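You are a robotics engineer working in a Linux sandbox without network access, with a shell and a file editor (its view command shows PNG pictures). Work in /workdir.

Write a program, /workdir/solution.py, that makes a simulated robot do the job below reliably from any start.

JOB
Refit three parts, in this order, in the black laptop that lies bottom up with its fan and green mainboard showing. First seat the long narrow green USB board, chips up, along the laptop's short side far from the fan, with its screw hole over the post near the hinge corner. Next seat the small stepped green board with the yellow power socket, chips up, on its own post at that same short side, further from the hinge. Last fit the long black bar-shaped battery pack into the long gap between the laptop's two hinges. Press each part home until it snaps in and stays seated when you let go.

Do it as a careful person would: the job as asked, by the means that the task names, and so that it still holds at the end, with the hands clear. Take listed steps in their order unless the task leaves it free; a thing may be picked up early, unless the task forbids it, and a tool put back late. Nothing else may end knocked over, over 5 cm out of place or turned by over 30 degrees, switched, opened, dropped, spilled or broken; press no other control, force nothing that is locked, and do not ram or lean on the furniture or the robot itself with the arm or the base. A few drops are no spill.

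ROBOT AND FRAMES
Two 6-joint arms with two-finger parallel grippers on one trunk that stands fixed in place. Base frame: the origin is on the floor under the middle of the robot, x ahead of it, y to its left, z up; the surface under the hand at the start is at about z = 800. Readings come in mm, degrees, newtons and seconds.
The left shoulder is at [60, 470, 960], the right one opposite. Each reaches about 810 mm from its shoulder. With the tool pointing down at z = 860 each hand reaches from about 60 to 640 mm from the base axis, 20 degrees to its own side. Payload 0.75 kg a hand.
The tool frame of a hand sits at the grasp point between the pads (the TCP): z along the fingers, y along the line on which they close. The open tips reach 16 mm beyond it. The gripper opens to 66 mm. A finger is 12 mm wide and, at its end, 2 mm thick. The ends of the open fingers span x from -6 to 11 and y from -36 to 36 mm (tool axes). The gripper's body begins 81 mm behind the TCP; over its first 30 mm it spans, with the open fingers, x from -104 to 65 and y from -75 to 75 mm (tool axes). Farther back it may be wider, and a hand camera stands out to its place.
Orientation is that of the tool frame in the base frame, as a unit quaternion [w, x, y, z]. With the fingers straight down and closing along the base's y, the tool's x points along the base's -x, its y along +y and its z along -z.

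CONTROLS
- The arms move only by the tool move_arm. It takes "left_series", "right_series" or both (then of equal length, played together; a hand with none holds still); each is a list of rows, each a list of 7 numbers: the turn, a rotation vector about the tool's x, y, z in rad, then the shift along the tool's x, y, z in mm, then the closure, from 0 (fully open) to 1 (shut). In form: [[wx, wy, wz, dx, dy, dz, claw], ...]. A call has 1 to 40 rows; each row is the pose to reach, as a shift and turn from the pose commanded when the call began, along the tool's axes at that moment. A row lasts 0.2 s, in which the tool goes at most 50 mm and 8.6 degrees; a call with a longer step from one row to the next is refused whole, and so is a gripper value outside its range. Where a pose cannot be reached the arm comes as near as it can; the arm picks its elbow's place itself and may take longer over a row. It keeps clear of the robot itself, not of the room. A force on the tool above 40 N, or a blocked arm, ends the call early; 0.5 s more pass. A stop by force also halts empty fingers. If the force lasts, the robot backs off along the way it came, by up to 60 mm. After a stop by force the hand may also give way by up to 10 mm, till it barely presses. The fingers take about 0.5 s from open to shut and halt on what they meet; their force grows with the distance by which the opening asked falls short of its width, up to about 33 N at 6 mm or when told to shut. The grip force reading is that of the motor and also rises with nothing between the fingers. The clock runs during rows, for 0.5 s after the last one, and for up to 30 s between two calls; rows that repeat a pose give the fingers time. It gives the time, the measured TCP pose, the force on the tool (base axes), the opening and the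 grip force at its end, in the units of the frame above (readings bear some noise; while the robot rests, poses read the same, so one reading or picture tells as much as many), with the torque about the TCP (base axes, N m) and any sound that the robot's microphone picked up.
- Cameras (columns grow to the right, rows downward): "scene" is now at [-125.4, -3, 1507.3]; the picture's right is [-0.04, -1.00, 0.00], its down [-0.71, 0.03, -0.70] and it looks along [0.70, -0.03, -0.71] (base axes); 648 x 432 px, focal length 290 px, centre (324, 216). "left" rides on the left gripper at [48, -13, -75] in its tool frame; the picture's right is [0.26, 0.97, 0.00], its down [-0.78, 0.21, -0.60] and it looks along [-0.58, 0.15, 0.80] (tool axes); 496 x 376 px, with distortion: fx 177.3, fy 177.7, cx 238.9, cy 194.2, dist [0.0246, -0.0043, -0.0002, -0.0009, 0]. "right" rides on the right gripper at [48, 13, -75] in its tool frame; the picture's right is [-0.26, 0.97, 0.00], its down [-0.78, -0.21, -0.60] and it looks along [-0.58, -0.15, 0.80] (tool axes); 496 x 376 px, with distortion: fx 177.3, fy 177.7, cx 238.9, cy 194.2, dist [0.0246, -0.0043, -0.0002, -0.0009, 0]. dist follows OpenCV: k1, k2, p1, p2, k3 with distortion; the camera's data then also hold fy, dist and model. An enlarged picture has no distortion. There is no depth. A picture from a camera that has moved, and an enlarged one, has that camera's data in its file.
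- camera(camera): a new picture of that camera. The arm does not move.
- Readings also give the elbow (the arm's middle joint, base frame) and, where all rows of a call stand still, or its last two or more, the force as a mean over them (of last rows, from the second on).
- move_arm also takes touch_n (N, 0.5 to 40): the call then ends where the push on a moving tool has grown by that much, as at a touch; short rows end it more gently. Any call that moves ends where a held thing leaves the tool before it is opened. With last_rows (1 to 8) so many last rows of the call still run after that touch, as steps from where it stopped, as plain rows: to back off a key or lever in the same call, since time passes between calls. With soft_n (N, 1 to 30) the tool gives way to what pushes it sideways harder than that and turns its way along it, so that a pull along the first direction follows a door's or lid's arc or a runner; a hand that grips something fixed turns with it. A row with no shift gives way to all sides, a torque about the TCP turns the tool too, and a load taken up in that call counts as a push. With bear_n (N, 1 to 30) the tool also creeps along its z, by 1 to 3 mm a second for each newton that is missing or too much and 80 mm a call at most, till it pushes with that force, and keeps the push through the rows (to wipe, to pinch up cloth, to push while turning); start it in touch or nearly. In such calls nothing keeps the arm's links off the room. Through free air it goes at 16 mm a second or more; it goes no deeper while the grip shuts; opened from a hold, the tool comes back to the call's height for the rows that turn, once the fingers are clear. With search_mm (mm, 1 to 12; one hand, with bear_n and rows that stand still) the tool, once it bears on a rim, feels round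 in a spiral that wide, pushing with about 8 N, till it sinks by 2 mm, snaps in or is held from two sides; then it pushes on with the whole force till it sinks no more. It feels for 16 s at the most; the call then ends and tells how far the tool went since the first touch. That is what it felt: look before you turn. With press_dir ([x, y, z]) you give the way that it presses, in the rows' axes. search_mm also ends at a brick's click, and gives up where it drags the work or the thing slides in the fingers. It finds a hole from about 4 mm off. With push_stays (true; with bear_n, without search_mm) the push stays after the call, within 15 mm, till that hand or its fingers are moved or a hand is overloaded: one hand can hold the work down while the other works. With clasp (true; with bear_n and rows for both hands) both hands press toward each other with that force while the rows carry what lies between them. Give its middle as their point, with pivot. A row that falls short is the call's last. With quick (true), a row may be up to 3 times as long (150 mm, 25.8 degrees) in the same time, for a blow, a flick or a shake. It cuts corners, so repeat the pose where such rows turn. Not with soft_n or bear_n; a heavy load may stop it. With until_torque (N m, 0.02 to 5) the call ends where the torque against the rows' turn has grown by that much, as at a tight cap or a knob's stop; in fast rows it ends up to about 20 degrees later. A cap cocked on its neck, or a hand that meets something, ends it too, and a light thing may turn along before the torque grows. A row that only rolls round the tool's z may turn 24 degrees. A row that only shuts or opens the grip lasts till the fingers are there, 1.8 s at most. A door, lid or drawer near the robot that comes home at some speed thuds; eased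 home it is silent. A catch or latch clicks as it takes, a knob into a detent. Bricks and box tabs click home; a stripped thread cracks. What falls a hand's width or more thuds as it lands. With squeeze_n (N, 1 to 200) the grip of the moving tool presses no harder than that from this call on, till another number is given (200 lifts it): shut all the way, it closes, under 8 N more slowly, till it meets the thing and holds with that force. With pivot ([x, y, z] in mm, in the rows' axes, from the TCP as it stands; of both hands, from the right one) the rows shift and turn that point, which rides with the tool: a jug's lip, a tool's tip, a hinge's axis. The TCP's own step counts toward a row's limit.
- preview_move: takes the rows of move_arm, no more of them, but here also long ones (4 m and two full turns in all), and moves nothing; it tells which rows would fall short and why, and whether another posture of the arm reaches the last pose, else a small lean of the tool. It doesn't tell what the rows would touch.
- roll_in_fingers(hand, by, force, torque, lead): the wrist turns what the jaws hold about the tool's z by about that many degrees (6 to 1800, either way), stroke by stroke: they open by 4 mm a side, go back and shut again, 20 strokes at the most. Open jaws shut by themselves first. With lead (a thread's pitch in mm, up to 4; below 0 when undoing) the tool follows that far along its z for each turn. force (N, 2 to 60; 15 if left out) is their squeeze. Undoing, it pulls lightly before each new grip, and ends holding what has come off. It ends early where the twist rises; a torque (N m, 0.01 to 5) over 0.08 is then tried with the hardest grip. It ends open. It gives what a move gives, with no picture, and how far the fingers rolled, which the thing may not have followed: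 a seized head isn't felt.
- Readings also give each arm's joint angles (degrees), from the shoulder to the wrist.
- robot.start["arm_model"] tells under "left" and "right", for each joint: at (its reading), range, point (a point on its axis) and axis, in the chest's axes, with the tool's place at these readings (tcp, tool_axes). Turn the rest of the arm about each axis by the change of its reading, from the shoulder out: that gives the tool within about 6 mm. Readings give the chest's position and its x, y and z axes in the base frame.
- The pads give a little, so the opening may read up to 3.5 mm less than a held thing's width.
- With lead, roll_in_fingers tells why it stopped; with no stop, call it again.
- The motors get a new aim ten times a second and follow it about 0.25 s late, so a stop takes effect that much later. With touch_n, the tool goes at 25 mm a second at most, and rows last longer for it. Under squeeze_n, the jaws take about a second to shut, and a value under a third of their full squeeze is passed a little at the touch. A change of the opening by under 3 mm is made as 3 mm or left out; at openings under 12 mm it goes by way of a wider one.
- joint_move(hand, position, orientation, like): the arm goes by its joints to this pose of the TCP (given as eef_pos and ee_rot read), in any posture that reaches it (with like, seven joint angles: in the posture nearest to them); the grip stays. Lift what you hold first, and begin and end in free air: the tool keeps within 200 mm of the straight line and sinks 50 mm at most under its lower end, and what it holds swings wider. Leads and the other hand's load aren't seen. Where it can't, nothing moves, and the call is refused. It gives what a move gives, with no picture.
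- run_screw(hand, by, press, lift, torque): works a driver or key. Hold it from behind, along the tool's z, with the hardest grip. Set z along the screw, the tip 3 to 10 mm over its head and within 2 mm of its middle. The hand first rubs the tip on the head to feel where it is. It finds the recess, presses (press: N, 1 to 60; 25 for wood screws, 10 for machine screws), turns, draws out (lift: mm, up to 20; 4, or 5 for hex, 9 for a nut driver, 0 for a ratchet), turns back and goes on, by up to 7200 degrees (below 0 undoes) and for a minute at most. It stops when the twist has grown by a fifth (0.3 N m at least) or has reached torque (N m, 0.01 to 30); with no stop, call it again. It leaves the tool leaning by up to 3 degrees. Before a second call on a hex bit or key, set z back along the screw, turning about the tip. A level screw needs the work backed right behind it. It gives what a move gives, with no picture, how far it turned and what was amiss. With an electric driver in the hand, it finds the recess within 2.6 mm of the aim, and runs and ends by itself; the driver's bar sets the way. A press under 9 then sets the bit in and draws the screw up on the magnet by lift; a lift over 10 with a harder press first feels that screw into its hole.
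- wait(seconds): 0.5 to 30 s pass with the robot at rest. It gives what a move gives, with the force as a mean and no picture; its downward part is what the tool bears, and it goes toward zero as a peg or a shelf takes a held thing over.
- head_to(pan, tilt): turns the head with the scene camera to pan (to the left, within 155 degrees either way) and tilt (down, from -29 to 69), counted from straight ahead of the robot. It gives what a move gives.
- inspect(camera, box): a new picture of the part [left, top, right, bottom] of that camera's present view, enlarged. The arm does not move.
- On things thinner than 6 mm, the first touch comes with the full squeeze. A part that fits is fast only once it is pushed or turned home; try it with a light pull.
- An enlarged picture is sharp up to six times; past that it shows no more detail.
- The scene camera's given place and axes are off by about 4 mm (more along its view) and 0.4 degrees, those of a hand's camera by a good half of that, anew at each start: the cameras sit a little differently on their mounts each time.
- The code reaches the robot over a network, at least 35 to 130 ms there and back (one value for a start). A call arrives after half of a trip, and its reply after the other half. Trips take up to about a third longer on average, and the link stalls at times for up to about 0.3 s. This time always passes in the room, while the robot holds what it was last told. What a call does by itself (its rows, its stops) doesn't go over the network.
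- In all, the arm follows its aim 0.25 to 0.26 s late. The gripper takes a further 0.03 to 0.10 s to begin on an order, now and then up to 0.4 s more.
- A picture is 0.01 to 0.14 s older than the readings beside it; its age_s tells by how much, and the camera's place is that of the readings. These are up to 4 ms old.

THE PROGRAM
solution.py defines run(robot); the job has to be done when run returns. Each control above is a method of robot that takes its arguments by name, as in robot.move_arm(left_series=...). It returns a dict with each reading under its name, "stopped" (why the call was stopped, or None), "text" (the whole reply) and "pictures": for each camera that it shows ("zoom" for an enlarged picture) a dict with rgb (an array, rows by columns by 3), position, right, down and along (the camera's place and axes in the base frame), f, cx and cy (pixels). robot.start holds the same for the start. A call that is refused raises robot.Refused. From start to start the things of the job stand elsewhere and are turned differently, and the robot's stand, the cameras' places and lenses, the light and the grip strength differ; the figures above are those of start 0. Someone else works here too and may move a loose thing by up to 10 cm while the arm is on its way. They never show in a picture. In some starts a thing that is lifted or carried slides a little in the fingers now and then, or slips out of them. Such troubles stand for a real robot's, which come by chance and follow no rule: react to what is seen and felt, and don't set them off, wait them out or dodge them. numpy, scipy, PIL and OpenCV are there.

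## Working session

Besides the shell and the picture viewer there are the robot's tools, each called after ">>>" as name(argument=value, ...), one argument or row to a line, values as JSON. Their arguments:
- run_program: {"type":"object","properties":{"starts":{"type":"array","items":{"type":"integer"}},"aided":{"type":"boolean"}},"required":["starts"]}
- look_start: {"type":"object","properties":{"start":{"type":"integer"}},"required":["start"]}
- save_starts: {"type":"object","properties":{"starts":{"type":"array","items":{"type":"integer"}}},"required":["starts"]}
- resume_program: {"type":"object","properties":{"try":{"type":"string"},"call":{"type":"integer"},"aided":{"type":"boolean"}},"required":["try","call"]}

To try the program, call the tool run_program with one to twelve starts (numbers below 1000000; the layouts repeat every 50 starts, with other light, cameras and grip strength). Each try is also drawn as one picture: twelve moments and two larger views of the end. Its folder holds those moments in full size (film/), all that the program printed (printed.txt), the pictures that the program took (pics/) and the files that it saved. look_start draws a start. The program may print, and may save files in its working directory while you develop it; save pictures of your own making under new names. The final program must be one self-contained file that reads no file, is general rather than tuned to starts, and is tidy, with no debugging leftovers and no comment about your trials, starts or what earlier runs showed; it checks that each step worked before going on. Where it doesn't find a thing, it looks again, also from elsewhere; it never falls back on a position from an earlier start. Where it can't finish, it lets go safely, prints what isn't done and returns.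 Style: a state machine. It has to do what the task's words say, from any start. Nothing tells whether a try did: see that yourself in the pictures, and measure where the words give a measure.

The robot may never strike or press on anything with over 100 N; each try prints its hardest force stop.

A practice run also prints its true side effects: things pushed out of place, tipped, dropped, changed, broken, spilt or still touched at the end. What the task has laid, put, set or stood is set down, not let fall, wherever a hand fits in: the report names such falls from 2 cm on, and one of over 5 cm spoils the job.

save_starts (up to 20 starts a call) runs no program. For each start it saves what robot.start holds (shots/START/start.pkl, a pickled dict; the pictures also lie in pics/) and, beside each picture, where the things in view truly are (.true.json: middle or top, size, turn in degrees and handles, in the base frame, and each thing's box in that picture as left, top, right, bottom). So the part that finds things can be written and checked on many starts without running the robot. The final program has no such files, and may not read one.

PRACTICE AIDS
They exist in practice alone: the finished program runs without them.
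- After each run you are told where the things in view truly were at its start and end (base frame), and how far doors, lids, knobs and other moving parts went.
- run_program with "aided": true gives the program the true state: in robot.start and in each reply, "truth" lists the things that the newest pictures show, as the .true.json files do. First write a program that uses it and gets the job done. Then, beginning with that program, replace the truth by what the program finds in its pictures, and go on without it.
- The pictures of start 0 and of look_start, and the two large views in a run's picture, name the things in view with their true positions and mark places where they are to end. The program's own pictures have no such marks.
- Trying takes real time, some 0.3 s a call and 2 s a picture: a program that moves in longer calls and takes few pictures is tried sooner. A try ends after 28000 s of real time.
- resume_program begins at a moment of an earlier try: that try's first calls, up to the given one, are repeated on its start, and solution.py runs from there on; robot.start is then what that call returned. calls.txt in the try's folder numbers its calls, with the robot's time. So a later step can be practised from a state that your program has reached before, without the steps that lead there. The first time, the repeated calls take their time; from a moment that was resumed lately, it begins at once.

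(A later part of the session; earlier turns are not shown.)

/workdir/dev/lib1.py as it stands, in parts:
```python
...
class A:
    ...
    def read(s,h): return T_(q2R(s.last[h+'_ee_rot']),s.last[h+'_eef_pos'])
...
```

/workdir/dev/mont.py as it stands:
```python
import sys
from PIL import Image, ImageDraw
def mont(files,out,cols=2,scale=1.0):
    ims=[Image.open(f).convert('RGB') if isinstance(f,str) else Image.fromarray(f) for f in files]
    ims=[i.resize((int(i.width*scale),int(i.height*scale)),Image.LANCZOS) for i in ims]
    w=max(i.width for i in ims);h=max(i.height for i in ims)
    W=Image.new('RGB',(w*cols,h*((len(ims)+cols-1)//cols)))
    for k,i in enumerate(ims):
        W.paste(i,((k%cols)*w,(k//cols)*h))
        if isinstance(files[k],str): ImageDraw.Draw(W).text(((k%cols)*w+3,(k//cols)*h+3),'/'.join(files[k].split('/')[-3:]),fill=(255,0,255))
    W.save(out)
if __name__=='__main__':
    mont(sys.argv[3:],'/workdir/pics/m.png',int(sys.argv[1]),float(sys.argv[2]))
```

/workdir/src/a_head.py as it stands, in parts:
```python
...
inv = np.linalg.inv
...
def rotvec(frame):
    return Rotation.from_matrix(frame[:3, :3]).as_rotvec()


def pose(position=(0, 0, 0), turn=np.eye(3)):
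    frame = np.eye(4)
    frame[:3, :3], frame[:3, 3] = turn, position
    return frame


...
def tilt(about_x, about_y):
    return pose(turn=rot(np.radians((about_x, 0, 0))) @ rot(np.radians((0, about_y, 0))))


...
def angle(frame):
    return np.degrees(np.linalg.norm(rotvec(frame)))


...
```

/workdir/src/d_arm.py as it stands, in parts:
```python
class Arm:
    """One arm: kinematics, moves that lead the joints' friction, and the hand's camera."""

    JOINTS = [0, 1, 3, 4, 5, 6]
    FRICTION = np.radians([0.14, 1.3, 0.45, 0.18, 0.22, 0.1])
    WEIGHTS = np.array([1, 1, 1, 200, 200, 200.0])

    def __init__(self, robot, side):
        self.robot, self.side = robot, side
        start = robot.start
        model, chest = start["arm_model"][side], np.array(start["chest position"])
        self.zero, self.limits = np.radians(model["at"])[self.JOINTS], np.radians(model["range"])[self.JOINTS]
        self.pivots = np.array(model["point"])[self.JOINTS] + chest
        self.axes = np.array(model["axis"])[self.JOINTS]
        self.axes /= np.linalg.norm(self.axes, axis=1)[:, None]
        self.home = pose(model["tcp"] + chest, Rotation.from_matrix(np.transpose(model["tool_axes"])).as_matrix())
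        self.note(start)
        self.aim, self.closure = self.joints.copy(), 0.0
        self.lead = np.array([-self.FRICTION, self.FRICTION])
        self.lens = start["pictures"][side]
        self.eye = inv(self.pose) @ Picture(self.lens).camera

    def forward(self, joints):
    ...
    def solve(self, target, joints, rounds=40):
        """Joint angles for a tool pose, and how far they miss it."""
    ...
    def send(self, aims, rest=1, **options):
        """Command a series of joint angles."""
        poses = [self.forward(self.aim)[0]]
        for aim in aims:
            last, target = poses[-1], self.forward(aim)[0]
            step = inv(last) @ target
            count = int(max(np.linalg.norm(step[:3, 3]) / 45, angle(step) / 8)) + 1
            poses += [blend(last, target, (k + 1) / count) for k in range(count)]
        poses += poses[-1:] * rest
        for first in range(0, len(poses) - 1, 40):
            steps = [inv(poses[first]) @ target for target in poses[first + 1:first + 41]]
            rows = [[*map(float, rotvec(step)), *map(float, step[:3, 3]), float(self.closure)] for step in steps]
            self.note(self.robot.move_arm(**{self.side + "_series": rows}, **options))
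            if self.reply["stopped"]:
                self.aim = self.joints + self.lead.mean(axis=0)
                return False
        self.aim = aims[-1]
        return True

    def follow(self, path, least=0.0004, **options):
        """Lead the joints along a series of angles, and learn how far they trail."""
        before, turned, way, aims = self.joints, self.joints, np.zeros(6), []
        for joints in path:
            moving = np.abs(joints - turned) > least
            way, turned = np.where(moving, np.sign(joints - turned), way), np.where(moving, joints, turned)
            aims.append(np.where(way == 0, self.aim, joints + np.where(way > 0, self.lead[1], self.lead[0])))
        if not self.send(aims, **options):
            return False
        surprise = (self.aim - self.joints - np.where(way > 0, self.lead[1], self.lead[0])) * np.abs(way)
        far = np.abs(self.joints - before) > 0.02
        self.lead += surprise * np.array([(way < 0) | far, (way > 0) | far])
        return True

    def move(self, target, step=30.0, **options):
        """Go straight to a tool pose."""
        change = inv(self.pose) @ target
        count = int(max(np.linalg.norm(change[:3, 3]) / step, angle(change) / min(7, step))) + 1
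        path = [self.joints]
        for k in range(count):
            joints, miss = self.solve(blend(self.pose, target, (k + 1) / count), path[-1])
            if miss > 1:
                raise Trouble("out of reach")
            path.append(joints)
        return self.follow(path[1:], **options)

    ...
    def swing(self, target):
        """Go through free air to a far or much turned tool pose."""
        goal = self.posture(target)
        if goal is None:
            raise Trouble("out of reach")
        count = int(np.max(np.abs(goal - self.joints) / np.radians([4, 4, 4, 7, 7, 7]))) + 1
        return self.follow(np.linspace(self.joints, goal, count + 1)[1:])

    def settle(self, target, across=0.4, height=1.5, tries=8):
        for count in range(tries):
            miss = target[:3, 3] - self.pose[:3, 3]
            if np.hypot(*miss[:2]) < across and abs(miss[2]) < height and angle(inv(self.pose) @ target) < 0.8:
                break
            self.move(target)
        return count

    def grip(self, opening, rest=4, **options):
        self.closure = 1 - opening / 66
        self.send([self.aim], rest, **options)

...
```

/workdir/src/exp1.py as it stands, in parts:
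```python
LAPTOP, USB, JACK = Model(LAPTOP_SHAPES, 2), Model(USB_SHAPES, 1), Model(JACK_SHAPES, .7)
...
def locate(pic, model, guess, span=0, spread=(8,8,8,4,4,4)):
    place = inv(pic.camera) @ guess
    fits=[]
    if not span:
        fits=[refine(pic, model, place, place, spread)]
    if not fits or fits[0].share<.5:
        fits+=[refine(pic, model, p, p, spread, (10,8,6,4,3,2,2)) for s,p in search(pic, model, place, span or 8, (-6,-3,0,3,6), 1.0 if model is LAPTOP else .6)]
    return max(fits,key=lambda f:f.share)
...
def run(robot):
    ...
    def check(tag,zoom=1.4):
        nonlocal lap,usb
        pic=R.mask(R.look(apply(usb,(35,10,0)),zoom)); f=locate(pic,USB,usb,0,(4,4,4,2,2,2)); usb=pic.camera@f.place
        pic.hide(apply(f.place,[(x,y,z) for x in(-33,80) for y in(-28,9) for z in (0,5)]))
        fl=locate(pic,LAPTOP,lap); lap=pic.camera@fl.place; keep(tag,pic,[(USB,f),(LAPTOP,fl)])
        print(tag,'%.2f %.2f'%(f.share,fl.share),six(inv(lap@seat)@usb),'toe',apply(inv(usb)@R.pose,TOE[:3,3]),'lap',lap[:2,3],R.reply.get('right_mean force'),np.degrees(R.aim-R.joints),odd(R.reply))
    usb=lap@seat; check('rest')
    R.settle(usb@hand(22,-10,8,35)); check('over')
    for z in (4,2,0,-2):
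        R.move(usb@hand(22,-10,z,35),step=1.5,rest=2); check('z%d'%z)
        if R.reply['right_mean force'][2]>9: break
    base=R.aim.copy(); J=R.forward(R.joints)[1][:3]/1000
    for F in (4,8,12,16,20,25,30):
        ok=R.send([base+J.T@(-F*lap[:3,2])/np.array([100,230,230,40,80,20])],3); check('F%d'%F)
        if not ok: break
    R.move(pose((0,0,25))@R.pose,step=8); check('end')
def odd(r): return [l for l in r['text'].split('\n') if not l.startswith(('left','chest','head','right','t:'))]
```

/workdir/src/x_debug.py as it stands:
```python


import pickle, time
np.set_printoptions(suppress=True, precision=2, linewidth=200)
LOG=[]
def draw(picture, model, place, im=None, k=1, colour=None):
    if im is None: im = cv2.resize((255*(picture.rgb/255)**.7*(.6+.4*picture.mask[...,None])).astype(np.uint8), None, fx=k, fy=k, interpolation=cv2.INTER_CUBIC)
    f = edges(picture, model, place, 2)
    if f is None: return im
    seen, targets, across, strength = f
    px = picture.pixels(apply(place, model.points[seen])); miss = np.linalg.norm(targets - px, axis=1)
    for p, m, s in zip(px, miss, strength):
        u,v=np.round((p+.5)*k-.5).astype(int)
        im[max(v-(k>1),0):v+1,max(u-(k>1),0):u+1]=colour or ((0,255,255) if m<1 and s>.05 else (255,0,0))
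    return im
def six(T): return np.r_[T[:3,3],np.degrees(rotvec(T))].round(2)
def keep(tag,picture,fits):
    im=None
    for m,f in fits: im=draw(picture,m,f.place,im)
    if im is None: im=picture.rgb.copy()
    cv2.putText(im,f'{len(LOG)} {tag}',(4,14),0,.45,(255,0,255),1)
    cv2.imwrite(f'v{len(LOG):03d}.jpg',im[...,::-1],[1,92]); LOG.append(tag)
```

>>> run_program(
  starts=[5],
  aided=true,
)

```text
start 5: the program ran to its end; ended at 107 s after 109 calls; force stops 1, the hardest at 43 N; side effects: none; picture: runs/012_start5/film.png
truly, at the start (base frame, mm): opened laptop middle [461.0, 73.0, 814.0], turned -101.0 degrees; laptop battery pack middle [283.0, 150.0, 809.0], turned -90.0 degrees; usb board middle [410.0, -149.0, 803.0], turned -90.0 degrees; cooling fan middle [449.0, 189.0, 814.0], turned to -0.0 degrees (shut 0.0, open 360.0); laptop lid middle [469.0, 71.0, 803.0], turned to -0.0 degrees (shut 0.0, open 135.0); power jack board middle [529.0, -142.0, 803.0], turned -90.0 degrees; clock battery middle [543.0, 224.0, 819.0], turned -101.0 degrees; wireless card middle [612.0, -298.0, 801.0], turned -78.0 degrees
truly, at the end (base frame, mm): opened laptop middle [461.0, 73.0, 814.0], turned -101.0 degrees; usb board middle [379.0, -65.0, 815.0], turned -101.0 degrees; black aerial lead middle [443.0, -24.0, 811.0]; grey aerial lead middle [448.0, -27.0, 811.0]; black aerial plug middle [460.0, 26.0, 811.0], turned -76.0 degrees; grey aerial plug middle [467.0, 22.0, 811.0], turned -69.0 degrees; laptop lid middle [469.0, 72.0, 803.0], turned to -0.0 degrees (shut 0.0, open 135.0); power jack board middle [529.0, -142.0, 803.0], turned -90.0 degrees; laptop battery pack middle [283.0, 150.0, 809.0], turned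 -90.0 degrees; cooling fan middle [449.0, 189.0, 814.0], turned to 0.0 degrees (shut 0.0, open 360.0); clock battery middle [543.0, 225.0, 819.0], turned -101.0 degrees; wireless card middle [612.0, -298.0, 801.0], turned -78.0 degrees; nylon spudger middle [557.0, 670.0, 802.0], turned -89.0 degrees; dust brush middle [585.0, 675.0, 808.0], turned -86.0 degrees; bottom cover middle [794.0, 481.0, 843.0], turned -165.0 degrees; old laptop middle [781.0, 529.0, 823.0], turned -85.0 degrees
truly, parts that move: cooling fan turns from 0 (shut) to 360 (open) degrees: -0 at the start, -0 to -0 on the way, 0 at the end; laptop lid turns from 0 (shut) to 135 (open) degrees: -0 at the start, -0 to -0 on the way, -0 at the end; old laptop lid turns from 0 (shut) to 130 (open) degrees: -0 at the start, -0 to -0 on the way, -0 at the end; right top drawer slides from 0 (shut) to 340 (open) mm: 0 at the start, 0 to 0 on the way, 0 at the end
0.02 -0.04 -0.53] held [-0.93 -0.68 -0.96 -0.43 -1.2  -0.92] [-3.8, -4.2, 10.2] 18.6 None None
rest 0.57 0.95 [ 0.41  0.36 -0.83 -0.44 -0.32 -0.55] toe [ -8.16 -19.84  26.82] lap [461.49  69.7 ] [0.52, 0.82, -9.28] [-0.08 -1.81  0.05  0.22 -0.36 -0.05] []
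over 0.61 0.94 [-0.01  0.    0.54 -0.13  0.28 -0.32] toe [23.22 -8.89  8.53] lap [461.62  69.67] None [ 0.11 -1.89  0.23  0.25 -0.32  0.28] []
z4 0.62 0.93 [-0.11  0.08  0.99 -0.28  0.51 -0.4 ] toe [21.22 -9.2   4.1 ] lap [461.91  70.06] [0.66, 2.75, 5.54] [-0.07  0.76  0.12  0.41 -0.03 -0.18] []
z2 0.61 0.91 [-0.1   0.06  1.06 -0.24  0.62 -0.38] toe [ 20.91 -11.35   1.75] lap [461.53  70.07] [-6.78, -14.2, 2.65] [-0.15  0.78 -0.33  0.1  -0.17  0.06] []
z0 0.62 0.92 [-0.04  0.07  0.81 -0.17  0.46 -0.39] toe [ 20.84 -11.53   1.  ] lap [461.49  70.13] [-5.89, -9.35, 6.16] [-0.24  0.85  0.23 -0.11 -0.69  0.47] []
z-2 0.62 0.93 [-0.06  0.11  1.13  0.01  0.65 -0.41] toe [22.5  -9.54  0.68] lap [461.91  70.1 ] [-4.03, -3.97, 9.81] [-0.24  1.08  0.37 -0.05 -0.9   0.07] []
F4 0.62 0.93 [-0.09  0.09  1.27 -0.13  0.77 -0.4 ] toe [22.77 -9.22  0.34] lap [462.15  70.11] [-2.08, 4.2, 16.22] [-0.25  1.58  0.49  0.8  -0.64 -0.13] []
F8 0.62 0.93 [-0.11  0.1   1.45 -0.11  0.89 -0.42] toe [22.8  -9.23  0.17] lap [462.14  69.96] [-1.31, 2.85, 18.18] [-0.28  2.1   0.75  1.32 -0.71 -0.03] []
F12 0.62 0.93 [-0.17  0.14  2.04  0.01  1.23 -0.47] toe [22.88 -9.24 -0.31] lap [462.16  70.02] [-2.06, 2.13, 22.58] [-0.29  2.61  1.01  1.84 -0.69 -0.03] []
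F16 0.62 0.93 [-0.22  0.09  2.07 -0.23  1.25 -0.45] toe [22.94 -9.16 -0.39] lap [462.05  69.72] [-0.08, 3.27, 26.51] [-0.31  3.17  1.22  2.39 -0.74 -0.13] []
F20 0.61 0.93 [-0.19  0.12  1.95 -0.25  1.2  -0.45] toe [22.92 -9.23 -0.38] lap [462.23  69.74] [1.36, 8.23, 30.89] [-0.26  3.7   1.5   2.7  -0.67 -0.03] []
F25 0.62 0.93 [-0.17  0.1   1.77 -0.34  1.12 -0.43] toe [22.88 -9.22 -0.26] lap [462.21  69.66] [3.14, 10.27, 35.32] [-0.28  4.37  1.79  3.36 -0.69 -0.03] []
F30 0.61 0.93 [-0.21  0.11  2.03 -0.31  1.23 -0.43] toe [22.89 -8.46  0.29] lap [461.84  69.43] None [-0.07 -0.42  0.02  0.03 -0.54  0.06] ['stops so far: 1, the hardest at 43 N', 'stopped in row 2 (right hand): the force on the tool passed its limit at 43 N (the readings are from after the stop); the commanded pose is now the measured one']
end 0.60 0.91 [-0.17 -0.19  2.48  0.06  1.56 -0.18] toe [22.67 -9.51 23.96] lap [461.4   69.05] None [-0.07 -2.17 -0.21  0.15 -0.46  0.01] ['stops so far: 1, the hardest at 43 N']
```

```bash
cd /workdir; head -22 runs/012_start5/printed.txt | cut -c1-220
```

```text
cal 0.9781440224397238 [-2.47  0.93 -1.73 -0.07 -0.    0.14]
cal 0.9700114846570417 [-1.8   1.93  0.97 -0.11 -0.    0.19]
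0.7281742577061543 [ 390.87 -146.86  799.82   -2.42   -0.23    1.27]
0.7625390963933495 [ 391.14 -145.56  799.7    -2.15   -0.37    1.27] toe [ 0.07 -1.03 26.4   0.13  0.06 -0.11]
0.7755745048728707 [ 391.39 -144.91  799.69   -2.23   -0.54    1.32] toe [-0.3  -0.32 10.14  0.11  0.04  0.13]
0.7802790461801794 [ 391.26 -144.99  799.81   -2.21   -0.52    1.12] toe [ 0.91  0.43  6.79  0.42 -0.14 -0.49]
3 0.7798385876320492 toe [-0.    0.24  4.96  0.14  0.01 -0.07] [0.0, 1.4, 6.1]
1.5 0.7870598307575466 toe [ 0.07  0.53  1.5   0.16 -0.12  0.02] [0.3, 2.4, 6.5]
0.7644572190042261 toe [-0.01 -1.41  1.85  0.19 -0.16 -0.09]
0.7524933644364458 toe [-0.08 -1.44  1.93  0.1  -0.09 -0.05] 13.0
hover 0.67 0.93 [-2.38  2.38 33.36  1.81  0.41 -1.86] held [ 0.11  1.41 -1.8  -0.43  0.2   0.01] [-5.4, -14.8, 2.9] 13.0 None None
z15 0.69 0.94 [-0.39 -0.52 15.32  0.43  0.03 -0.21] held [ 0.14  1.39 -1.89 -0.25  0.15  0.01] [-4.0, -6.8, 3.6] 13.0 None None
z7 0.68 0.95 [-0.21 -0.21  6.48  0.28  0.06 -0.05] held [ 0.1   1.37 -1.72 -0.    0.2   0.03] [0.0, 1.8, 6.0] 13.0 None None
z4 0.67 0.95 [-0.8   1.46  3.79  0.02  0.09  0.27] held [ 0.1   1.42 -1.81 -0.15  0.2   0.07] [-4.7, -13.8, 3.6] 13.0 None None
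z2 0.68 0.96 [ 0.51 -0.03  1.3  -0.04  0.01  0.07] held [ 0.23  1.36 -1.69 -0.   -0.01 -0.17] [-0.2, 3.7, 6.4] 13.0 None None
z0 0.68 0.96 [ 0.49  0.05  1.15  0.11 -0.25 -0.  ] held [ 0.24  1.36 -1.69  0.09 -0.24 -0.17] [-1.5, -3.7, 6.7] 13.0 None None
z-2 0.69 0.96 [ 0.78  0.93  1.    0.69 -1.33 -0.65] held [ 0.29  1.32 -1.3   0.18 -1.4  -0.26] [-6.4, -10.1, 9.2] 13.0 None None
z-4 0.69 0.96 [ 0.75  1.07  0.79  1.07 -0.9  -0.53] held [ 0.38  1.35 -0.93  0.83 -1.72 -0.46] [-8.8, -9.5, 14.1] 13.0 None None
open 0.69 0.96 [ 0.04  0.2   0.22  0.02 -0.04 -0.53] held [-0.93 -0.68 -0.96 -0.43 -1.2  -0.92] [-3.8, -4.2, 10.2] 18.6 None None
rest 0.57 0.95 [ 0.41  0.36 -0.83 -0.44 -0.32 -0.55] toe [ -8.16 -19.84  26.82] lap [461.49  69.7 ] [0.52, 0.82, -9.28] [-0.08 -1.81  0.05  0.22 -0.36 -0.05] []
over 0.61 0.94 [-0.01  0.    0.54 -0.13  0.28 -0.32] toe [23.22 -8.89  8.53] lap [461.62  69.67] None [ 0.11 -1.89  0.23  0.25 -0.32  0.28] []
z4 0.62 0.93 [-0.11  0.08  0.99 -0.28  0.51 -0.4 ] toe [21.22 -9.2   4.1 ] lap [461.91  70.06] [0.66, 2.75, 5.54] [-0.07  0.76  0.12  0.41 -0.03 -0.18] []
```

```bash
cd /workdir; python3 dev/mont.py 3 1 $(ls runs/012_start5/v*.jpg | tail -16 | sed -n '1p;2p;3p;7p;12p;16p')
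```

```text
(no output)
```

View /workdir/pics/m.png

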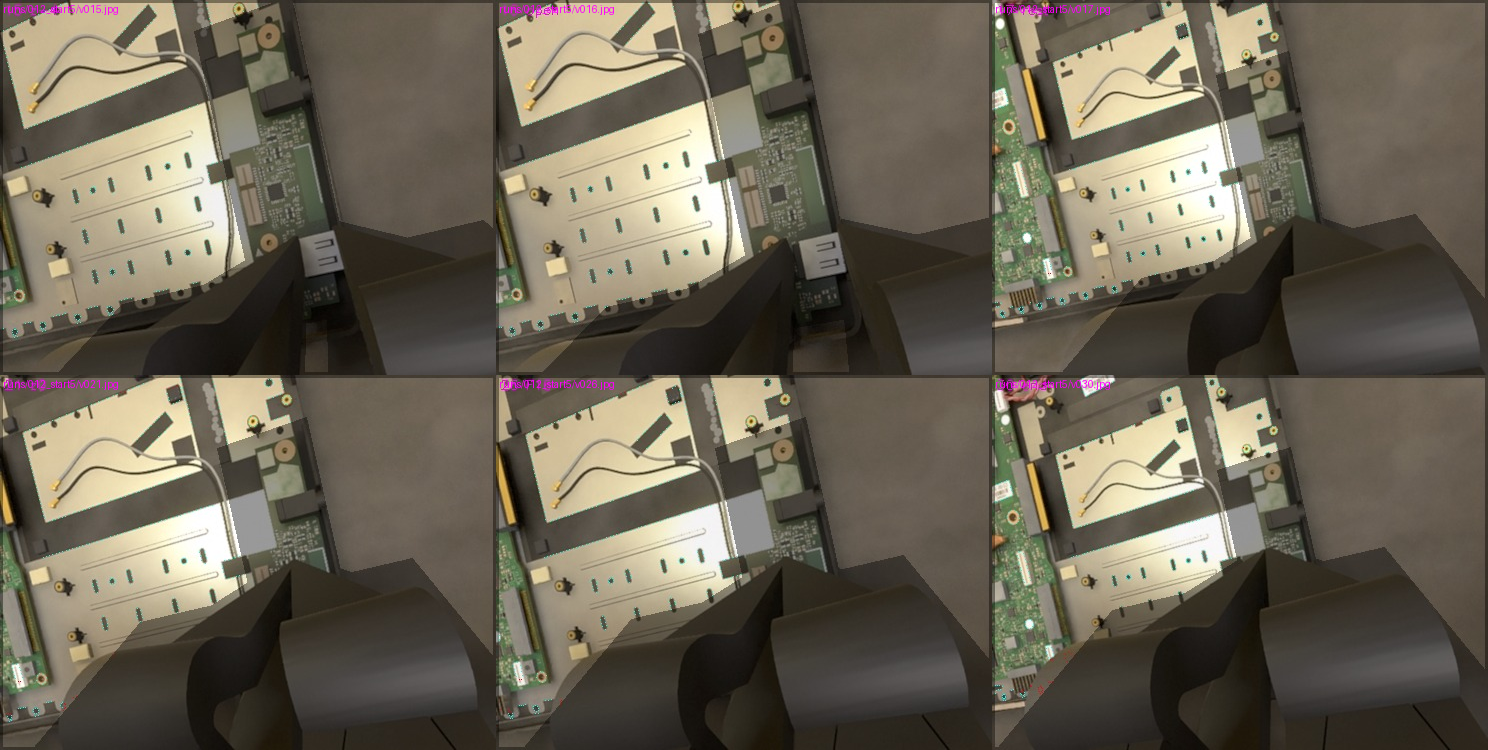

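```bash
cd /workdir; cat >> src/x_debug.py <<'E'
_note=Arm.note
def _n(self,reply):
    _note(self,reply)
    o=[l for l in reply['text'].split('\n') if not l.startswith(('left_','chest ','head pan','right_','t:','right joints','left joints','stops so'))]
    if o: print('   !!',reply['t'],o,[k for k in reply if not k.startswith(('left','right','chest','head ')) and k not in('t','text','pictures','stopped','truth')])
Arm.note=_n
E
python3 - <<'E'
s=open('src/exp1.py').read()
s=s.replace("for F in (4,8,12,16,20,25,30):","for F in (6,12,18):")
s=s.replace("def odd(r)",'''    usb=lap@seat; R.grip(24); R.settle(usb@pose((0,-1.5,8))@g); check('re')
    R.move(usb@pose((0,-1.5,2))@g,step=1.5); check('re'); R.grip(0,6,squeeze_n=8); check('shut')
    R.move(pose((0,0,6))@R.pose,step=2); check('pull')
def odd(r)''').replace(",odd(R.reply))",")").replace("locate(pic,USB,usb,0,(4,4,4,2,2,2))","locate(pic,USB,usb,0,(2,2,1,1,1,2))")
open('src/exp1.py','w').write(s)
E
./mk src/exp1.py
```

```text
(no output)
```

>>> run_program(
  starts=[5],
  aided=true,
)

```text
start 5: the program ran to its end; ended at 112 s after 108 calls; force stops 0; side effects: io board is still touched; picture: runs/013_start5/film.png
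truly, at the start (base frame, mm): opened laptop middle [461.0, 73.0, 814.0], turned -101.0 degrees; laptop battery pack middle [283.0, 150.0, 809.0], turned -90.0 degrees; usb board middle [410.0, -149.0, 803.0], turned -90.0 degrees; cooling fan middle [449.0, 189.0, 814.0], turned to -0.0 degrees (shut 0.0, open 360.0); laptop lid middle [469.0, 71.0, 803.0], turned to -0.0 degrees (shut 0.0, open 135.0); power jack board middle [529.0, -142.0, 803.0], turned -90.0 degrees; clock battery middle [543.0, 224.0, 819.0], turned -101.0 degrees; wireless card middle [612.0, -298.0, 801.0], turned -78.0 degrees
truly, at the end (base frame, mm): opened laptop middle [461.0, 73.0, 814.0], turned -101.0 degrees; usb board middle [387.0, -67.0, 823.0], turned -102.0 degrees; black aerial lead middle [443.0, -24.0, 811.0]; grey aerial lead middle [448.0, -28.0, 811.0]; black aerial plug middle [460.0, 26.0, 811.0], turned -76.0 degrees; grey aerial plug middle [467.0, 21.0, 811.0], turned -69.0 degrees; laptop lid middle [470.0, 71.0, 803.0], turned to -0.0 degrees (shut 0.0, open 135.0); power jack board middle [529.0, -142.0, 803.0], turned -90.0 degrees; laptop battery pack middle [283.0, 150.0, 809.0], turned -90.0 degrees; cooling fan middle [449.0, 188.0, 814.0], turned to -0.0 degrees (shut 0.0, open 360.0); clock battery middle [543.0, 224.0, 819.0], turned -101.0 degrees; wireless card middle [612.0, -298.0, 801.0], turned -78.0 degrees; nylon spudger middle [557.0, 670.0, 802.0], turned -89.0 degrees; dust brush middle [585.0, 675.0, 808.0], turned -86.0 degrees; bottom cover middle [794.0, 481.0, 843.0], turned -165.0 degrees; old laptop middle [781.0, 529.0, 823.0], turned -85.0 degrees
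truly, parts that move: cooling fan turns from 0 (shut) to 360 (open) degrees: -0 at the start, -0 to -0 on the way, -0 at the end; laptop lid turns from 0 (shut) to 135 (open) degrees: -0 at the start, -0 to -0 on the way, -0 at the end; old laptop lid turns from 0 (shut) to 130 (open) degrees: -0 at the start, -0 to -0 on the way, -0 at the end; right top drawer slides from 0 (shut) to 340 (open) mm: 0 at the start, 0 to 0 on the way, 0 at the end
None None
z4 0.69 0.94 [-0.54  0.05  4.64  0.61 -0.21  0.42] held [-0.26  1.43 -1.75  0.46  3.67  0.31] [5.0, 10.3, -9.2] 13.0 None None
z2 0.69 0.95 [ 5.93 -0.44  0.15  0.3  -0.07 -0.69] held [-0.22  1.43 -1.85  0.67  3.55  0.32] [-5.3, -14.1, 4.7] 13.0 None None
open 0.70 0.95 [ 5.93 -0.43  0.35  0.2   0.05 -0.69] held [-0.49  1.46 -2.04  0.6   3.75  0.37] [-0.6, -3.2, -0.7] 19.0 None None
rest 0.59 0.94 [ 5.89 -0.75  0.34  0.19  0.15 -0.43] toe [ -8.33 -18.06  32.25] lap [462.43  68.9 ] [1.27, 3.1, -8.32] [-0.11 -1.71 -0.14  0.24  0.1  -0.38]
over 0.62 0.93 [ 5.8  -0.65  0.97  0.22  0.5  -0.5 ] toe [22.55 -9.38  8.4 ] lap [461.72  69.14] None [ 0.01 -1.78 -0.6   0.24 -0.03 -0.16]
z4 0.63 0.94 [ 5.83 -0.63  1.01  0.27  0.58 -0.51] toe [22.16 -7.59  3.88] lap [461.9   69.04] [-7.24, -13.63, 3.92] [-0.05  0.46  0.07  0.18 -0.33  0.1 ]
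z2 0.63 0.94 [ 5.81 -0.66  1.01  0.24  0.56 -0.49] toe [ 21.48 -10.52   1.27] lap [461.65  69.41] [7.64, 17.0, -6.86] [-0.18 -1.89  0.36  0.31 -0.52 -0.23]
z0 0.62 0.94 [ 5.83 -0.62  1.01  0.3   0.58 -0.51] toe [ 21.3  -10.02   0.81] lap [461.57  69.51] [1.12, 4.65, 5.4] [-0.28  0.58  0.33  0.3  -0.65 -0.25]
z-2 0.63 0.94 [ 5.76 -0.68  1.22  0.2   0.67 -0.46] toe [21.73 -9.61  0.52] lap [462.03  69.26] [-0.21, 4.92, 9.89] [-0.33  0.9   0.25  0.41 -0.71 -0.43]
F6 0.63 0.94 [ 5.81 -0.61  1.26  0.24  0.75 -0.51] toe [21.68 -9.65  0.41] lap [462.18  69.1 ] [0.08, 3.85, 14.84] [-0.36  1.64  0.67  1.19 -0.78 -0.23]
F12 0.63 0.94 [ 5.76 -0.63  1.33  0.28  0.75 -0.5 ] toe [21.73 -9.62  0.22] lap [462.08  69.1 ] [1.88, 8.45, 21.34] [-0.37  2.43  1.02  1.98 -0.72 -0.23]
F18 0.63 0.94 [ 5.76 -0.59  1.48  0.3   0.84 -0.55] toe [21.74 -9.66  0.08] lap [462.24  68.98] [3.16, 10.24, 27.65] [-0.36  3.21  1.42  2.65 -0.7  -0.23]
end 0.61 0.93 [ 5.57 -0.88  1.82  0.35  0.87 -0.31] toe [ 25.52 -10.33  27.33] lap [461.24  68.16] None [ 0.03 -1.61 -0.62  0.17  0.42  0.02]
re 0.70 0.95 [ 5.85 -0.6   0.29  0.19  0.06 -0.49] toe [-15.03 -20.48   7.31] lap [461.71  70.05] None [-0.04 -1.58 -0.58  0.23 -0.03 -0.25]
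re 0.69 0.95 [ 5.84 -0.63  0.34  0.19  0.08 -0.45] toe [ -8.13 -19.86   1.34] lap [461.93  70.03] None [-0.22  0.83 -0.42  0.18 -0.25 -0.03]
shut 0.67 0.95 [ 6.19  0.2   0.17  0.24 -0.04 -0.91] toe [ -7.54 -19.36   1.69] lap [461.87  69.97] [-4.77, -10.24, 5.14] [-0.19  0.74 -0.21  0.26 -0.14 -0.13]
pull 0.36 0.93 [13.96  1.15  0.63  0.56 -0.93 -0.69] toe [-13.58 -19.61   9.04] lap [461.66  69.6 ] None [-0.15 -1.84 -0.17  0.1  -0.21 -0.1 ]
```

```bash
cd /workdir; sed -n 9,24p runs/013_start5/printed.txt | cut -c1-220
```

```text
0.7622151768356588 toe [-0.09 -1.31  1.48  0.86  0.24  0.08]
0.75281715792149 toe [-0.16 -1.37  1.56  0.77  0.31  0.13] 13.0
hover 0.68 0.93 [-4.15  3.89 35.46  1.4   0.49 -1.7 ] held [ 0.25  1.38 -1.56 -1.18 -0.25 -0.21] [-4.5, -14.4, 2.1] 13.0 None None
z15 0.46 0.94 [-0.16 -1.29 14.3  -1.64  2.32 -0.21] held [ 0.11  1.33 -2.56 -2.51  1.81 -0.47] [-4.7, -10.8, 1.6] 13.0 None None
z7 0.67 0.94 [ 1.14 -0.67  8.82  2.24  1.61  0.46] held [-0.08  1.37 -2.09 -0.23  3.78 -0.1 ] [5.9, 14.9, -6.8] 13.0 None None
z4 0.69 0.94 [-0.54  0.05  4.64  0.61 -0.21  0.42] held [-0.26  1.43 -1.75  0.46  3.67  0.31] [5.0, 10.3, -9.2] 13.0 None None
z2 0.69 0.95 [ 5.93 -0.44  0.15  0.3  -0.07 -0.69] held [-0.22  1.43 -1.85  0.67  3.55  0.32] [-5.3, -14.1, 4.7] 13.0 None None
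open 0.70 0.95 [ 5.93 -0.43  0.35  0.2   0.05 -0.69] held [-0.49  1.46 -2.04  0.6   3.75  0.37] [-0.6, -3.2, -0.7] 19.0 None None
rest 0.59 0.94 [ 5.89 -0.75  0.34  0.19  0.15 -0.43] toe [ -8.33 -18.06  32.25] lap [462.43  68.9 ] [1.27, 3.1, -8.32] [-0.11 -1.71 -0.14  0.24  0.1  -0.38]
over 0.62 0.93 [ 5.8  -0.65  0.97  0.22  0.5  -0.5 ] toe [22.55 -9.38  8.4 ] lap [461.72  69.14] None [ 0.01 -1.78 -0.6   0.24 -0.03 -0.16]
z4 0.63 0.94 [ 5.83 -0.63  1.01  0.27  0.58 -0.51] toe [22.16 -7.59  3.88] lap [461.9   69.04] [-7.24, -13.63, 3.92] [-0.05  0.46  0.07  0.18 -0.33  0.1 ]
z2 0.63 0.94 [ 5.81 -0.66  1.01  0.24  0.56 -0.49] toe [ 21.48 -10.52   1.27] lap [461.65  69.41] [7.64, 17.0, -6.86] [-0.18 -1.89  0.36  0.31 -0.52 -0.23]
z0 0.62 0.94 [ 5.83 -0.62  1.01  0.3   0.58 -0.51] toe [ 21.3  -10.02   0.81] lap [461.57  69.51] [1.12, 4.65, 5.4] [-0.28  0.58  0.33  0.3  -0.65 -0.25]
z-2 0.63 0.94 [ 5.76 -0.68  1.22  0.2   0.67 -0.46] toe [21.73 -9.61  0.52] lap [462.03  69.26] [-0.21, 4.92, 9.89] [-0.33  0.9   0.25  0.41 -0.71 -0.43]
F6 0.63 0.94 [ 5.81 -0.61  1.26  0.24  0.75 -0.51] toe [21.68 -9.65  0.41] lap [462.18  69.1 ] [0.08, 3.85, 14.84] [-0.36  1.64  0.67  1.19 -0.78 -0.23]
F12 0.63 0.94 [ 5.76 -0.63  1.33  0.28  0.75 -0.5 ] toe [21.73 -9.62  0.22] lap [462.08  69.1 ] [1.88, 8.45, 21.34] [-0.37  2.43  1.02  1.98 -0.72 -0.23]
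```

```bash
cd /workdir; python3 - <<'E'
s=open('src/d_arm.py').read()
s=s.replace("    FRICTION = np.radians([0.14, 1.3, 0.45, 0.18, 0.22, 0.1])\n","""    FRICTION = np.radians([0.12, 1.25, 0.4, 0.15, 0.2, 0.1])
    TREMOR = np.radians([0.08, 0.2, 0.25, 0.25, 0.2, 0.25])
""")
s=s.replace("        self.lead = np.array([-self.FRICTION, self.FRICTION])\n","""        self.band = np.c_[np.zeros(6), self.FRICTION]
        self.doubt = np.array([np.diag([0.02, 0.25 * friction]) ** 2 for friction in self.FRICTION])
""")
s=s.replace("                self.aim = self.joints + self.lead.mean(axis=0)\n","""                self.aim = self.joints.copy()
                self.doubt[:, 0, 0] += (0.5 * self.FRICTION) ** 2
""")
old=s[s.index("    def follow(self"):s.index("    def move(")]
new='''    def follow(self, path, learn=True, **options):
        """Lead the joints along a series of angles, each by its friction band."""
        before, turned, way, aims = self.joints, self.joints, np.zeros(6), []
        for joints in path:
            moving = np.abs(joints - turned) > self.TREMOR / 4
            way, turned = np.where(moving, np.sign(joints - turned), way), np.where(moving, joints, turned)
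            aims.append(joints + self.band[:, 0] + way * self.band[:, 1])
        if not self.send(aims, **options):
            return False
        if learn:
            self.learn(before, way)
        return True

    def learn(self, before, way):
        """Update each joint's band (middle, half width) from how far it trails its command."""
        travel = self.joints - before
        self.doubt[:, 0, 0] += (0.05 * np.abs(travel).max()) ** 2 + (self.TREMOR / 3) ** 2
        for k, (band, doubt) in enumerate(zip(self.band, self.doubt)):
            row = np.array([1, way[k]])
            surprise = self.aim[k] - self.joints[k] - row @ band
            if way[k] and (abs(travel[k]) > 0.001 or surprise * way[k] > 0):
                gain = doubt @ row / (row @ doubt @ row + self.TREMOR[k] ** 2)
                band += gain * surprise
                doubt -= np.outer(gain, row @ doubt)
        self.band[:, 1] = np.clip(self.band[:, 1], 0.4 * self.FRICTION, 2 * self.FRICTION)

'''
s=s.replace(old,new)
old=s[s.index("    def settle(self"):s.index("    def grip(")]
new='''    def nudge(self, target, **options):
        """A small step toward a tool pose that leaves alone the joints that would gain little."""
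        weights = np.array([1, 1, 0.6, 50, 50, 50])
        jacobian = self.forward(self.joints)[1] * weights[:, None]
        miss = np.r_[target[:3, 3] - self.pose[:3, 3], rotvec(target @ inv(self.pose))] * weights
        best = (np.inf, None)
        for choice in range(64):
            used = np.array([choice >> k & 1 for k in range(6)])
            part = jacobian * used
            step = np.linalg.solve(part.T @ part + 100 * np.eye(6), part.T @ miss)
            cost = np.sum((miss - part @ step) ** 2) + 0.25 * np.sum((part * self.TREMOR) ** 2)
            best = min(best, (cost, step), key=lambda entry: entry[0])
        return self.follow([self.joints + best[1]], **options)

    def settle(self, target, across=0.5, height=1.5, tries=8):
        for count in range(tries):
            miss = target[:3, 3] - self.pose[:3, 3]
            if np.hypot(*miss[:2]) < across and abs(miss[2]) < height and angle(inv(self.pose) @ target) < 0.8:
                break
            if np.linalg.norm(miss) > 5:
                self.move(target, step=10)
            else:
                self.nudge(target)
        return count

'''
s=s.replace(old,new)
open('src/d_arm.py','w').write(s)
E
cat > src/exp2.py <<'E'

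TOE = pose((-2.5, 0, 16))
def hand(x, y, z, lean, roll=0):
    return pose((x, y, z)) @ tilt(roll, -lean) @ tilt(180, 0) @ inv(TOE)
def run(robot):
    R=Arm(robot,'right'); log=[]; rng=np.random.default_rng(0)
    f=R.follow
    def fol(path,**k):
        b=R.joints.copy(); r=f(path,**k); log.append(dict(before=b,goal=path[-1],aim=R.aim.copy(),q=R.joints.copy(),band=R.band.copy(),n=len(path),tag=tag,J=R.forward(R.joints)[1])); return r
    R.follow=fol; tag='far'
    R.swing(hand(400,-200,950,35))
    for P in ((390,-90),(545,-20)):
      for rep in range(4):
        for mode in ('move','nudge'):
            tag='far'; R.move(hand(*P,900,38)); p=np.array(P)+rng.normal(0,3,2); R.move(hand(*p,870,38),step=10); tag=mode; E=[]
            for z in (10,5,3,3,3,3,1.5,0):
                t=hand(*p,855+z,38)
                if mode=='move' or z>=5: R.move(t,step=4)
                else: R.nudge(t)
                e=R.pose[:3,3]-t[:3,3]; E.append('%.1f/%.1f'%(np.hypot(*e[:2]),e[2]))
            print(mode,int(np.degrees(R.joints[2])),*E,'%.1f'%angle(inv(t)@R.pose),np.degrees(R.band[:,1]))
    pickle.dump(log,open('log.pkl','wb'))
E
./mk src/exp2.py
```

```text
(no output)
```

>>> run_program(
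  starts=[5,7],
  aided=true,
)

```text
start 5: the program ran to its end; ended at 190 s after 161 calls; force stops 0; side effects: none; picture: runs/014_start5/film.png
truly, at the start (base frame, mm): opened laptop middle [461.0, 73.0, 814.0], turned -101.0 degrees; laptop battery pack middle [283.0, 150.0, 809.0], turned -90.0 degrees; usb board middle [410.0, -149.0, 803.0], turned -90.0 degrees; cooling fan middle [449.0, 189.0, 814.0], turned to -0.0 degrees (shut 0.0, open 360.0); laptop lid middle [469.0, 71.0, 803.0], turned to -0.0 degrees (shut 0.0, open 135.0); power jack board middle [529.0, -142.0, 803.0], turned -90.0 degrees; clock battery middle [543.0, 224.0, 819.0], turned -101.0 degrees; wireless card middle [612.0, -298.0, 801.0], turned -78.0 degrees
truly, at the end (base frame, mm): opened laptop middle [461.0, 73.0, 814.0], turned -101.0 degrees; grey aerial lead middle [447.0, -28.0, 811.0]; black aerial lead middle [442.0, -24.0, 811.0]; laptop lid middle [469.0, 71.0, 803.0], turned to -0.0 degrees (shut 0.0, open 135.0); power jack board middle [529.0, -142.0, 803.0], turned -90.0 degrees; usb board middle [410.0, -149.0, 803.0], turned -90.0 degrees; clock battery plug middle [559.0, 181.0, 816.0], turned -101.0 degrees; clock battery lead middle [549.0, 195.0, 818.0]; cooling fan middle [449.0, 189.0, 814.0], turned to -0.0 degrees (shut 0.0, open 360.0); laptop battery pack middle [283.0, 150.0, 809.0], turned -90.0 degrees; clock battery middle [543.0, 224.0, 819.0], turned -101.0 degrees; small screw middle [724.0, 166.0, 802.0], turned 40.0 degrees; wireless card middle [612.0, -298.0, 801.0], turned -78.0 degrees; small screw middle [767.0, 240.0, 802.0], turned 80.0 degrees
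truly, parts that move: cooling fan turns from 0 (shut) to 360 (open) degrees: -0 at the start, -0 to -0 on the way, -0 at the end; laptop lid turns from 0 (shut) to 135 (open) degrees: -0 at the start, -0 to -0 on the way, -0 at the end
move 99 0.8/-1.8 0.9/-0.5 0.7/0.3 0.8/0.2 0.6/1.2 0.7/1.2 0.4/1.3 0.4/-0.4 0.3 [0.12 1.14 0.41 0.15 0.22 0.11]
nudge 99 0.3/-0.8 1.2/0.1 1.3/-0.3 0.5/0.3 2.0/-0.1 0.2/0.7 0.7/2.3 0.8/0.5 0.3 [0.11 1.12 0.45 0.16 0.22 0.11]
move 99 0.5/-0.0 0.4/-0.9 0.2/-0.5 0.4/-0.0 0.4/0.1 0.8/0.3 0.8/-0.6 1.3/0.9 0.1 [0.11 1.13 0.42 0.16 0.21 0.11]
nudge 98 0.6/0.7 0.8/1.2 0.4/-0.2 1.1/-0.6 1.4/-0.1 0.1/0.2 0.6/-0.7 0.5/-1.1 0.5 [0.11 1.12 0.43 0.16 0.2  0.11]
move 100 0.6/0.6 1.5/-0.3 0.5/0.3 0.9/-1.0 0.5/-0.3 1.3/0.6 1.1/-0.5 0.4/0.6 0.1 [0.1  1.13 0.42 0.15 0.21 0.11]
nudge 100 0.6/-0.2 0.3/1.2 1.4/1.5 0.5/-0.2 0.2/0.3 0.1/-0.0 0.1/0.7 0.5/-1.5 0.3 [0.1  1.14 0.4  0.14 0.2  0.11]
move 100 1.8/-0.2 0.9/0.4 1.0/-0.2 0.3/-0.0 0.2/0.2 0.6/-0.0 1.1/0.4 0.8/0.1 0.4 [0.11 1.15 0.4  0.15 0.2  0.12]
nudge 100 0.6/-0.2 0.6/-0.3 0.1/-0.8 0.3/-0.7 0.4/-0.6 0.6/-0.4 0.4/1.2 0.6/-0.6 0.8 [0.11 1.14 0.39 0.15 0.2  0.12]
move 47 1.3/3.0 0.9/0.8 0.5/-1.4 0.7/1.3 0.7/-1.0 0.5/2.0 0.4/-0.7 0.2/0.7 0.3 [0.11 1.15 0.36 0.15 0.18 0.12]
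nudge 43 0.5/3.5 1.2/-2.1 0.6/-0.2 0.3/0.1 0.2/0.3 0.1/0.6 0.6/-0.5 1.1/3.1 0.4 [0.11 1.17 0.34 0.14 0.17 0.11]
move 45 1.1/1.3 0.8/2.5 0.3/1.5 0.2/1.4 1.9/-1.5 1.3/0.2 1.1/-1.0 0.7/0.1 0.1 [0.11 1.22 0.31 0.14 0.16 0.11]
nudge 46 1.1/1.0 1.0/-1.6 2.1/4.3 1.9/3.9 0.9/2.1 0.8/2.0 0.4/-2.4 0.4/-0.6 0.7 [0.11 1.22 0.32 0.14 0.16 0.11]
move 46 0.9/-2.3 0.3/-2.7 1.0/-0.7 0.6/-1.3 0.6/-1.1 0.6/-1.0 1.7/4.0 1.3/-2.0 0.2 [0.11 1.24 0.31 0.13 0.16 0.11]
nudge 47 0.2/3.5 0.3/4.1 0.4/1.3 0.4/0.8 0.5/3.6 0.4/0.2 0.7/0.4 1.1/3.2 0.4 [0.11 1.25 0.3  0.13 0.16 0.11]
move 47 2.2/5.3 1.7/-3.4 1.2/3.8 1.4/3.7 0.5/1.7 0.7/-0.0 1.7/-4.6 0.5/-1.3 0.1 [0.12 1.27 0.29 0.13 0.15 0.1 ]
nudge 48 0.5/0.9 0.5/0.3 0.8/1.8 0.2/1.3 1.1/-0.2 1.2/0.4 0.2/-0.4 0.5/1.4 0.1 [0.12 1.27 0.3  0.13 0.16 0.1 ]

start 7: the program ran to its end; ended at 184 s after 161 calls; force stops 0; side effects: none; picture: runs/014_start7/film.png
truly, at the start (base frame, mm): opened laptop middle [513.0, 98.0, 814.0], turned -93.0 degrees; laptop battery pack middle [333.0, 150.0, 809.0], turned -90.0 degrees; usb board middle [460.0, -149.0, 803.0], turned -90.0 degrees; cooling fan middle [486.0, 211.0, 814.0], turned to -0.0 degrees (shut 0.0, open 360.0); laptop lid middle [522.0, 97.0, 803.0], turned to -0.0 degrees (shut 0.0, open 135.0); clock battery middle [574.0, 259.0, 819.0], turned -93.0 degrees; power jack board middle [578.0, -142.0, 803.0], turned -90.0 degrees
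truly, at the end (base frame, mm): opened laptop middle [513.0, 98.0, 814.0], turned -93.0 degrees; grey aerial lead middle [513.0, -4.0, 811.0]; black aerial lead middle [507.0, -1.0, 811.0]; laptop lid middle [522.0, 97.0, 803.0], turned to -0.0 degrees (shut 0.0, open 135.0); power jack board middle [578.0, -142.0, 803.0], turned -90.0 degrees; usb board middle [460.0, -149.0, 803.0], turned -90.0 degrees; cooling fan middle [486.0, 211.0, 814.0], turned to -0.0 degrees (shut 0.0, open 360.0); laptop battery pack middle [333.0, 150.0, 809.0], turned -90.0 degrees; clock battery middle [574.0, 259.0, 819.0], turned -93.0 degrees; wireless card middle [662.0, -298.0, 801.0], turned -78.0 degrees
truly, parts that move: cooling fan turns from 0 (shut) to 360 (open) degrees: -0 at the start, -0 to -0 on the way, -0 at the end; laptop lid turns from 0 (shut) to 135 (open) degrees: -0 at the start, -0 to -0 on the way, -0 at the end
move 100 0.5/0.6 0.1/-0.1 0.4/0.5 1.0/0.3 0.5/-0.3 0.6/1.2 0.4/0.1 1.2/-1.1 0.2 [0.12 1.1  0.4  0.15 0.18 0.11]
nudge 98 0.6/0.3 0.3/0.1 0.5/-1.3 0.4/-0.2 0.5/-0.0 0.6/0.1 0.6/-1.8 0.1/-0.4 0.5 [0.12 1.08 0.42 0.15 0.2  0.11]
move 99 0.7/0.5 0.2/0.5 0.9/-0.6 0.5/0.1 1.0/1.7 0.6/-0.7 1.0/0.4 0.4/-0.4 0.2 [0.13 1.07 0.41 0.16 0.21 0.11]
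nudge 98 0.8/0.6 0.2/0.2 0.4/1.2 0.4/0.9 0.8/0.2 0.6/-0.2 0.4/-1.1 0.6/-0.1 0.6 [0.13 1.08 0.41 0.16 0.2  0.12]
move 100 1.2/-0.8 0.7/0.2 0.1/1.0 0.5/0.5 0.4/0.3 0.4/0.3 0.1/0.1 0.4/-0.5 0.2 [0.13 1.08 0.41 0.16 0.2  0.12]
nudge 99 0.2/-0.1 0.9/-0.8 0.8/0.5 0.2/0.1 0.1/0.1 0.3/-0.0 0.9/0.7 0.7/1.4 0.3 [0.12 1.08 0.4  0.17 0.19 0.13]
move 100 0.6/-0.8 0.5/0.3 0.2/0.2 1.1/0.5 0.4/0.4 0.6/0.2 0.3/-0.9 0.6/-0.5 0.1 [0.13 1.08 0.4  0.17 0.19 0.13]
nudge 100 0.3/-0.2 1.1/-0.2 0.3/0.7 1.0/0.5 0.8/0.7 0.1/-0.2 0.5/-0.7 0.2/0.8 0.7 [0.13 1.08 0.41 0.17 0.2  0.13]
move 48 0.8/0.2 0.8/3.6 0.5/1.5 1.0/-2.4 0.9/1.6 0.3/-1.4 0.3/0.1 0.6/1.9 0.3 [0.13 1.08 0.4  0.17 0.19 0.14]
nudge 45 0.4/1.6 1.1/-2.4 0.1/-0.4 0.4/-1.4 0.7/-1.0 0.8/-1.1 0.7/0.6 0.6/0.3 0.1 [0.13 1.1  0.4  0.17 0.2  0.13]
move 44 0.4/0.9 0.7/3.5 1.7/0.8 0.5/-5.1 1.1/-3.5 1.0/-2.2 1.6/-6.1 1.1/2.3 0.2 [0.13 1.14 0.37 0.16 0.17 0.13]
nudge 47 0.8/0.3 0.5/-1.0 0.5/1.5 0.7/1.8 0.7/0.4 0.7/-0.4 0.5/1.6 0.9/1.2 0.3 [0.13 1.15 0.37 0.16 0.17 0.13]
move 45 0.3/0.8 0.4/-0.1 0.3/-1.6 0.2/-1.4 0.8/-1.1 0.7/-0.0 1.1/-2.0 1.0/3.7 0.4 [0.13 1.16 0.37 0.16 0.17 0.13]
nudge 49 0.5/2.2 0.6/2.6 0.9/1.5 0.7/-0.1 1.0/2.1 0.1/1.7 1.4/-0.3 0.4/-1.0 0.2 [0.12 1.17 0.37 0.16 0.17 0.13]
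move 47 0.8/1.3 0.8/-2.5 0.3/0.8 1.0/-1.9 0.6/-2.2 1.2/4.0 0.5/-0.9 0.3/-0.0 0.3 [0.12 1.17 0.36 0.15 0.16 0.13]
nudge 48 0.7/1.3 0.5/0.4 1.1/-0.3 0.5/0.2 0.6/0.4 0.5/0.7 0.4/1.4 1.0/-2.5 0.4 [0.12 1.17 0.37 0.15 0.17 0.13]
```

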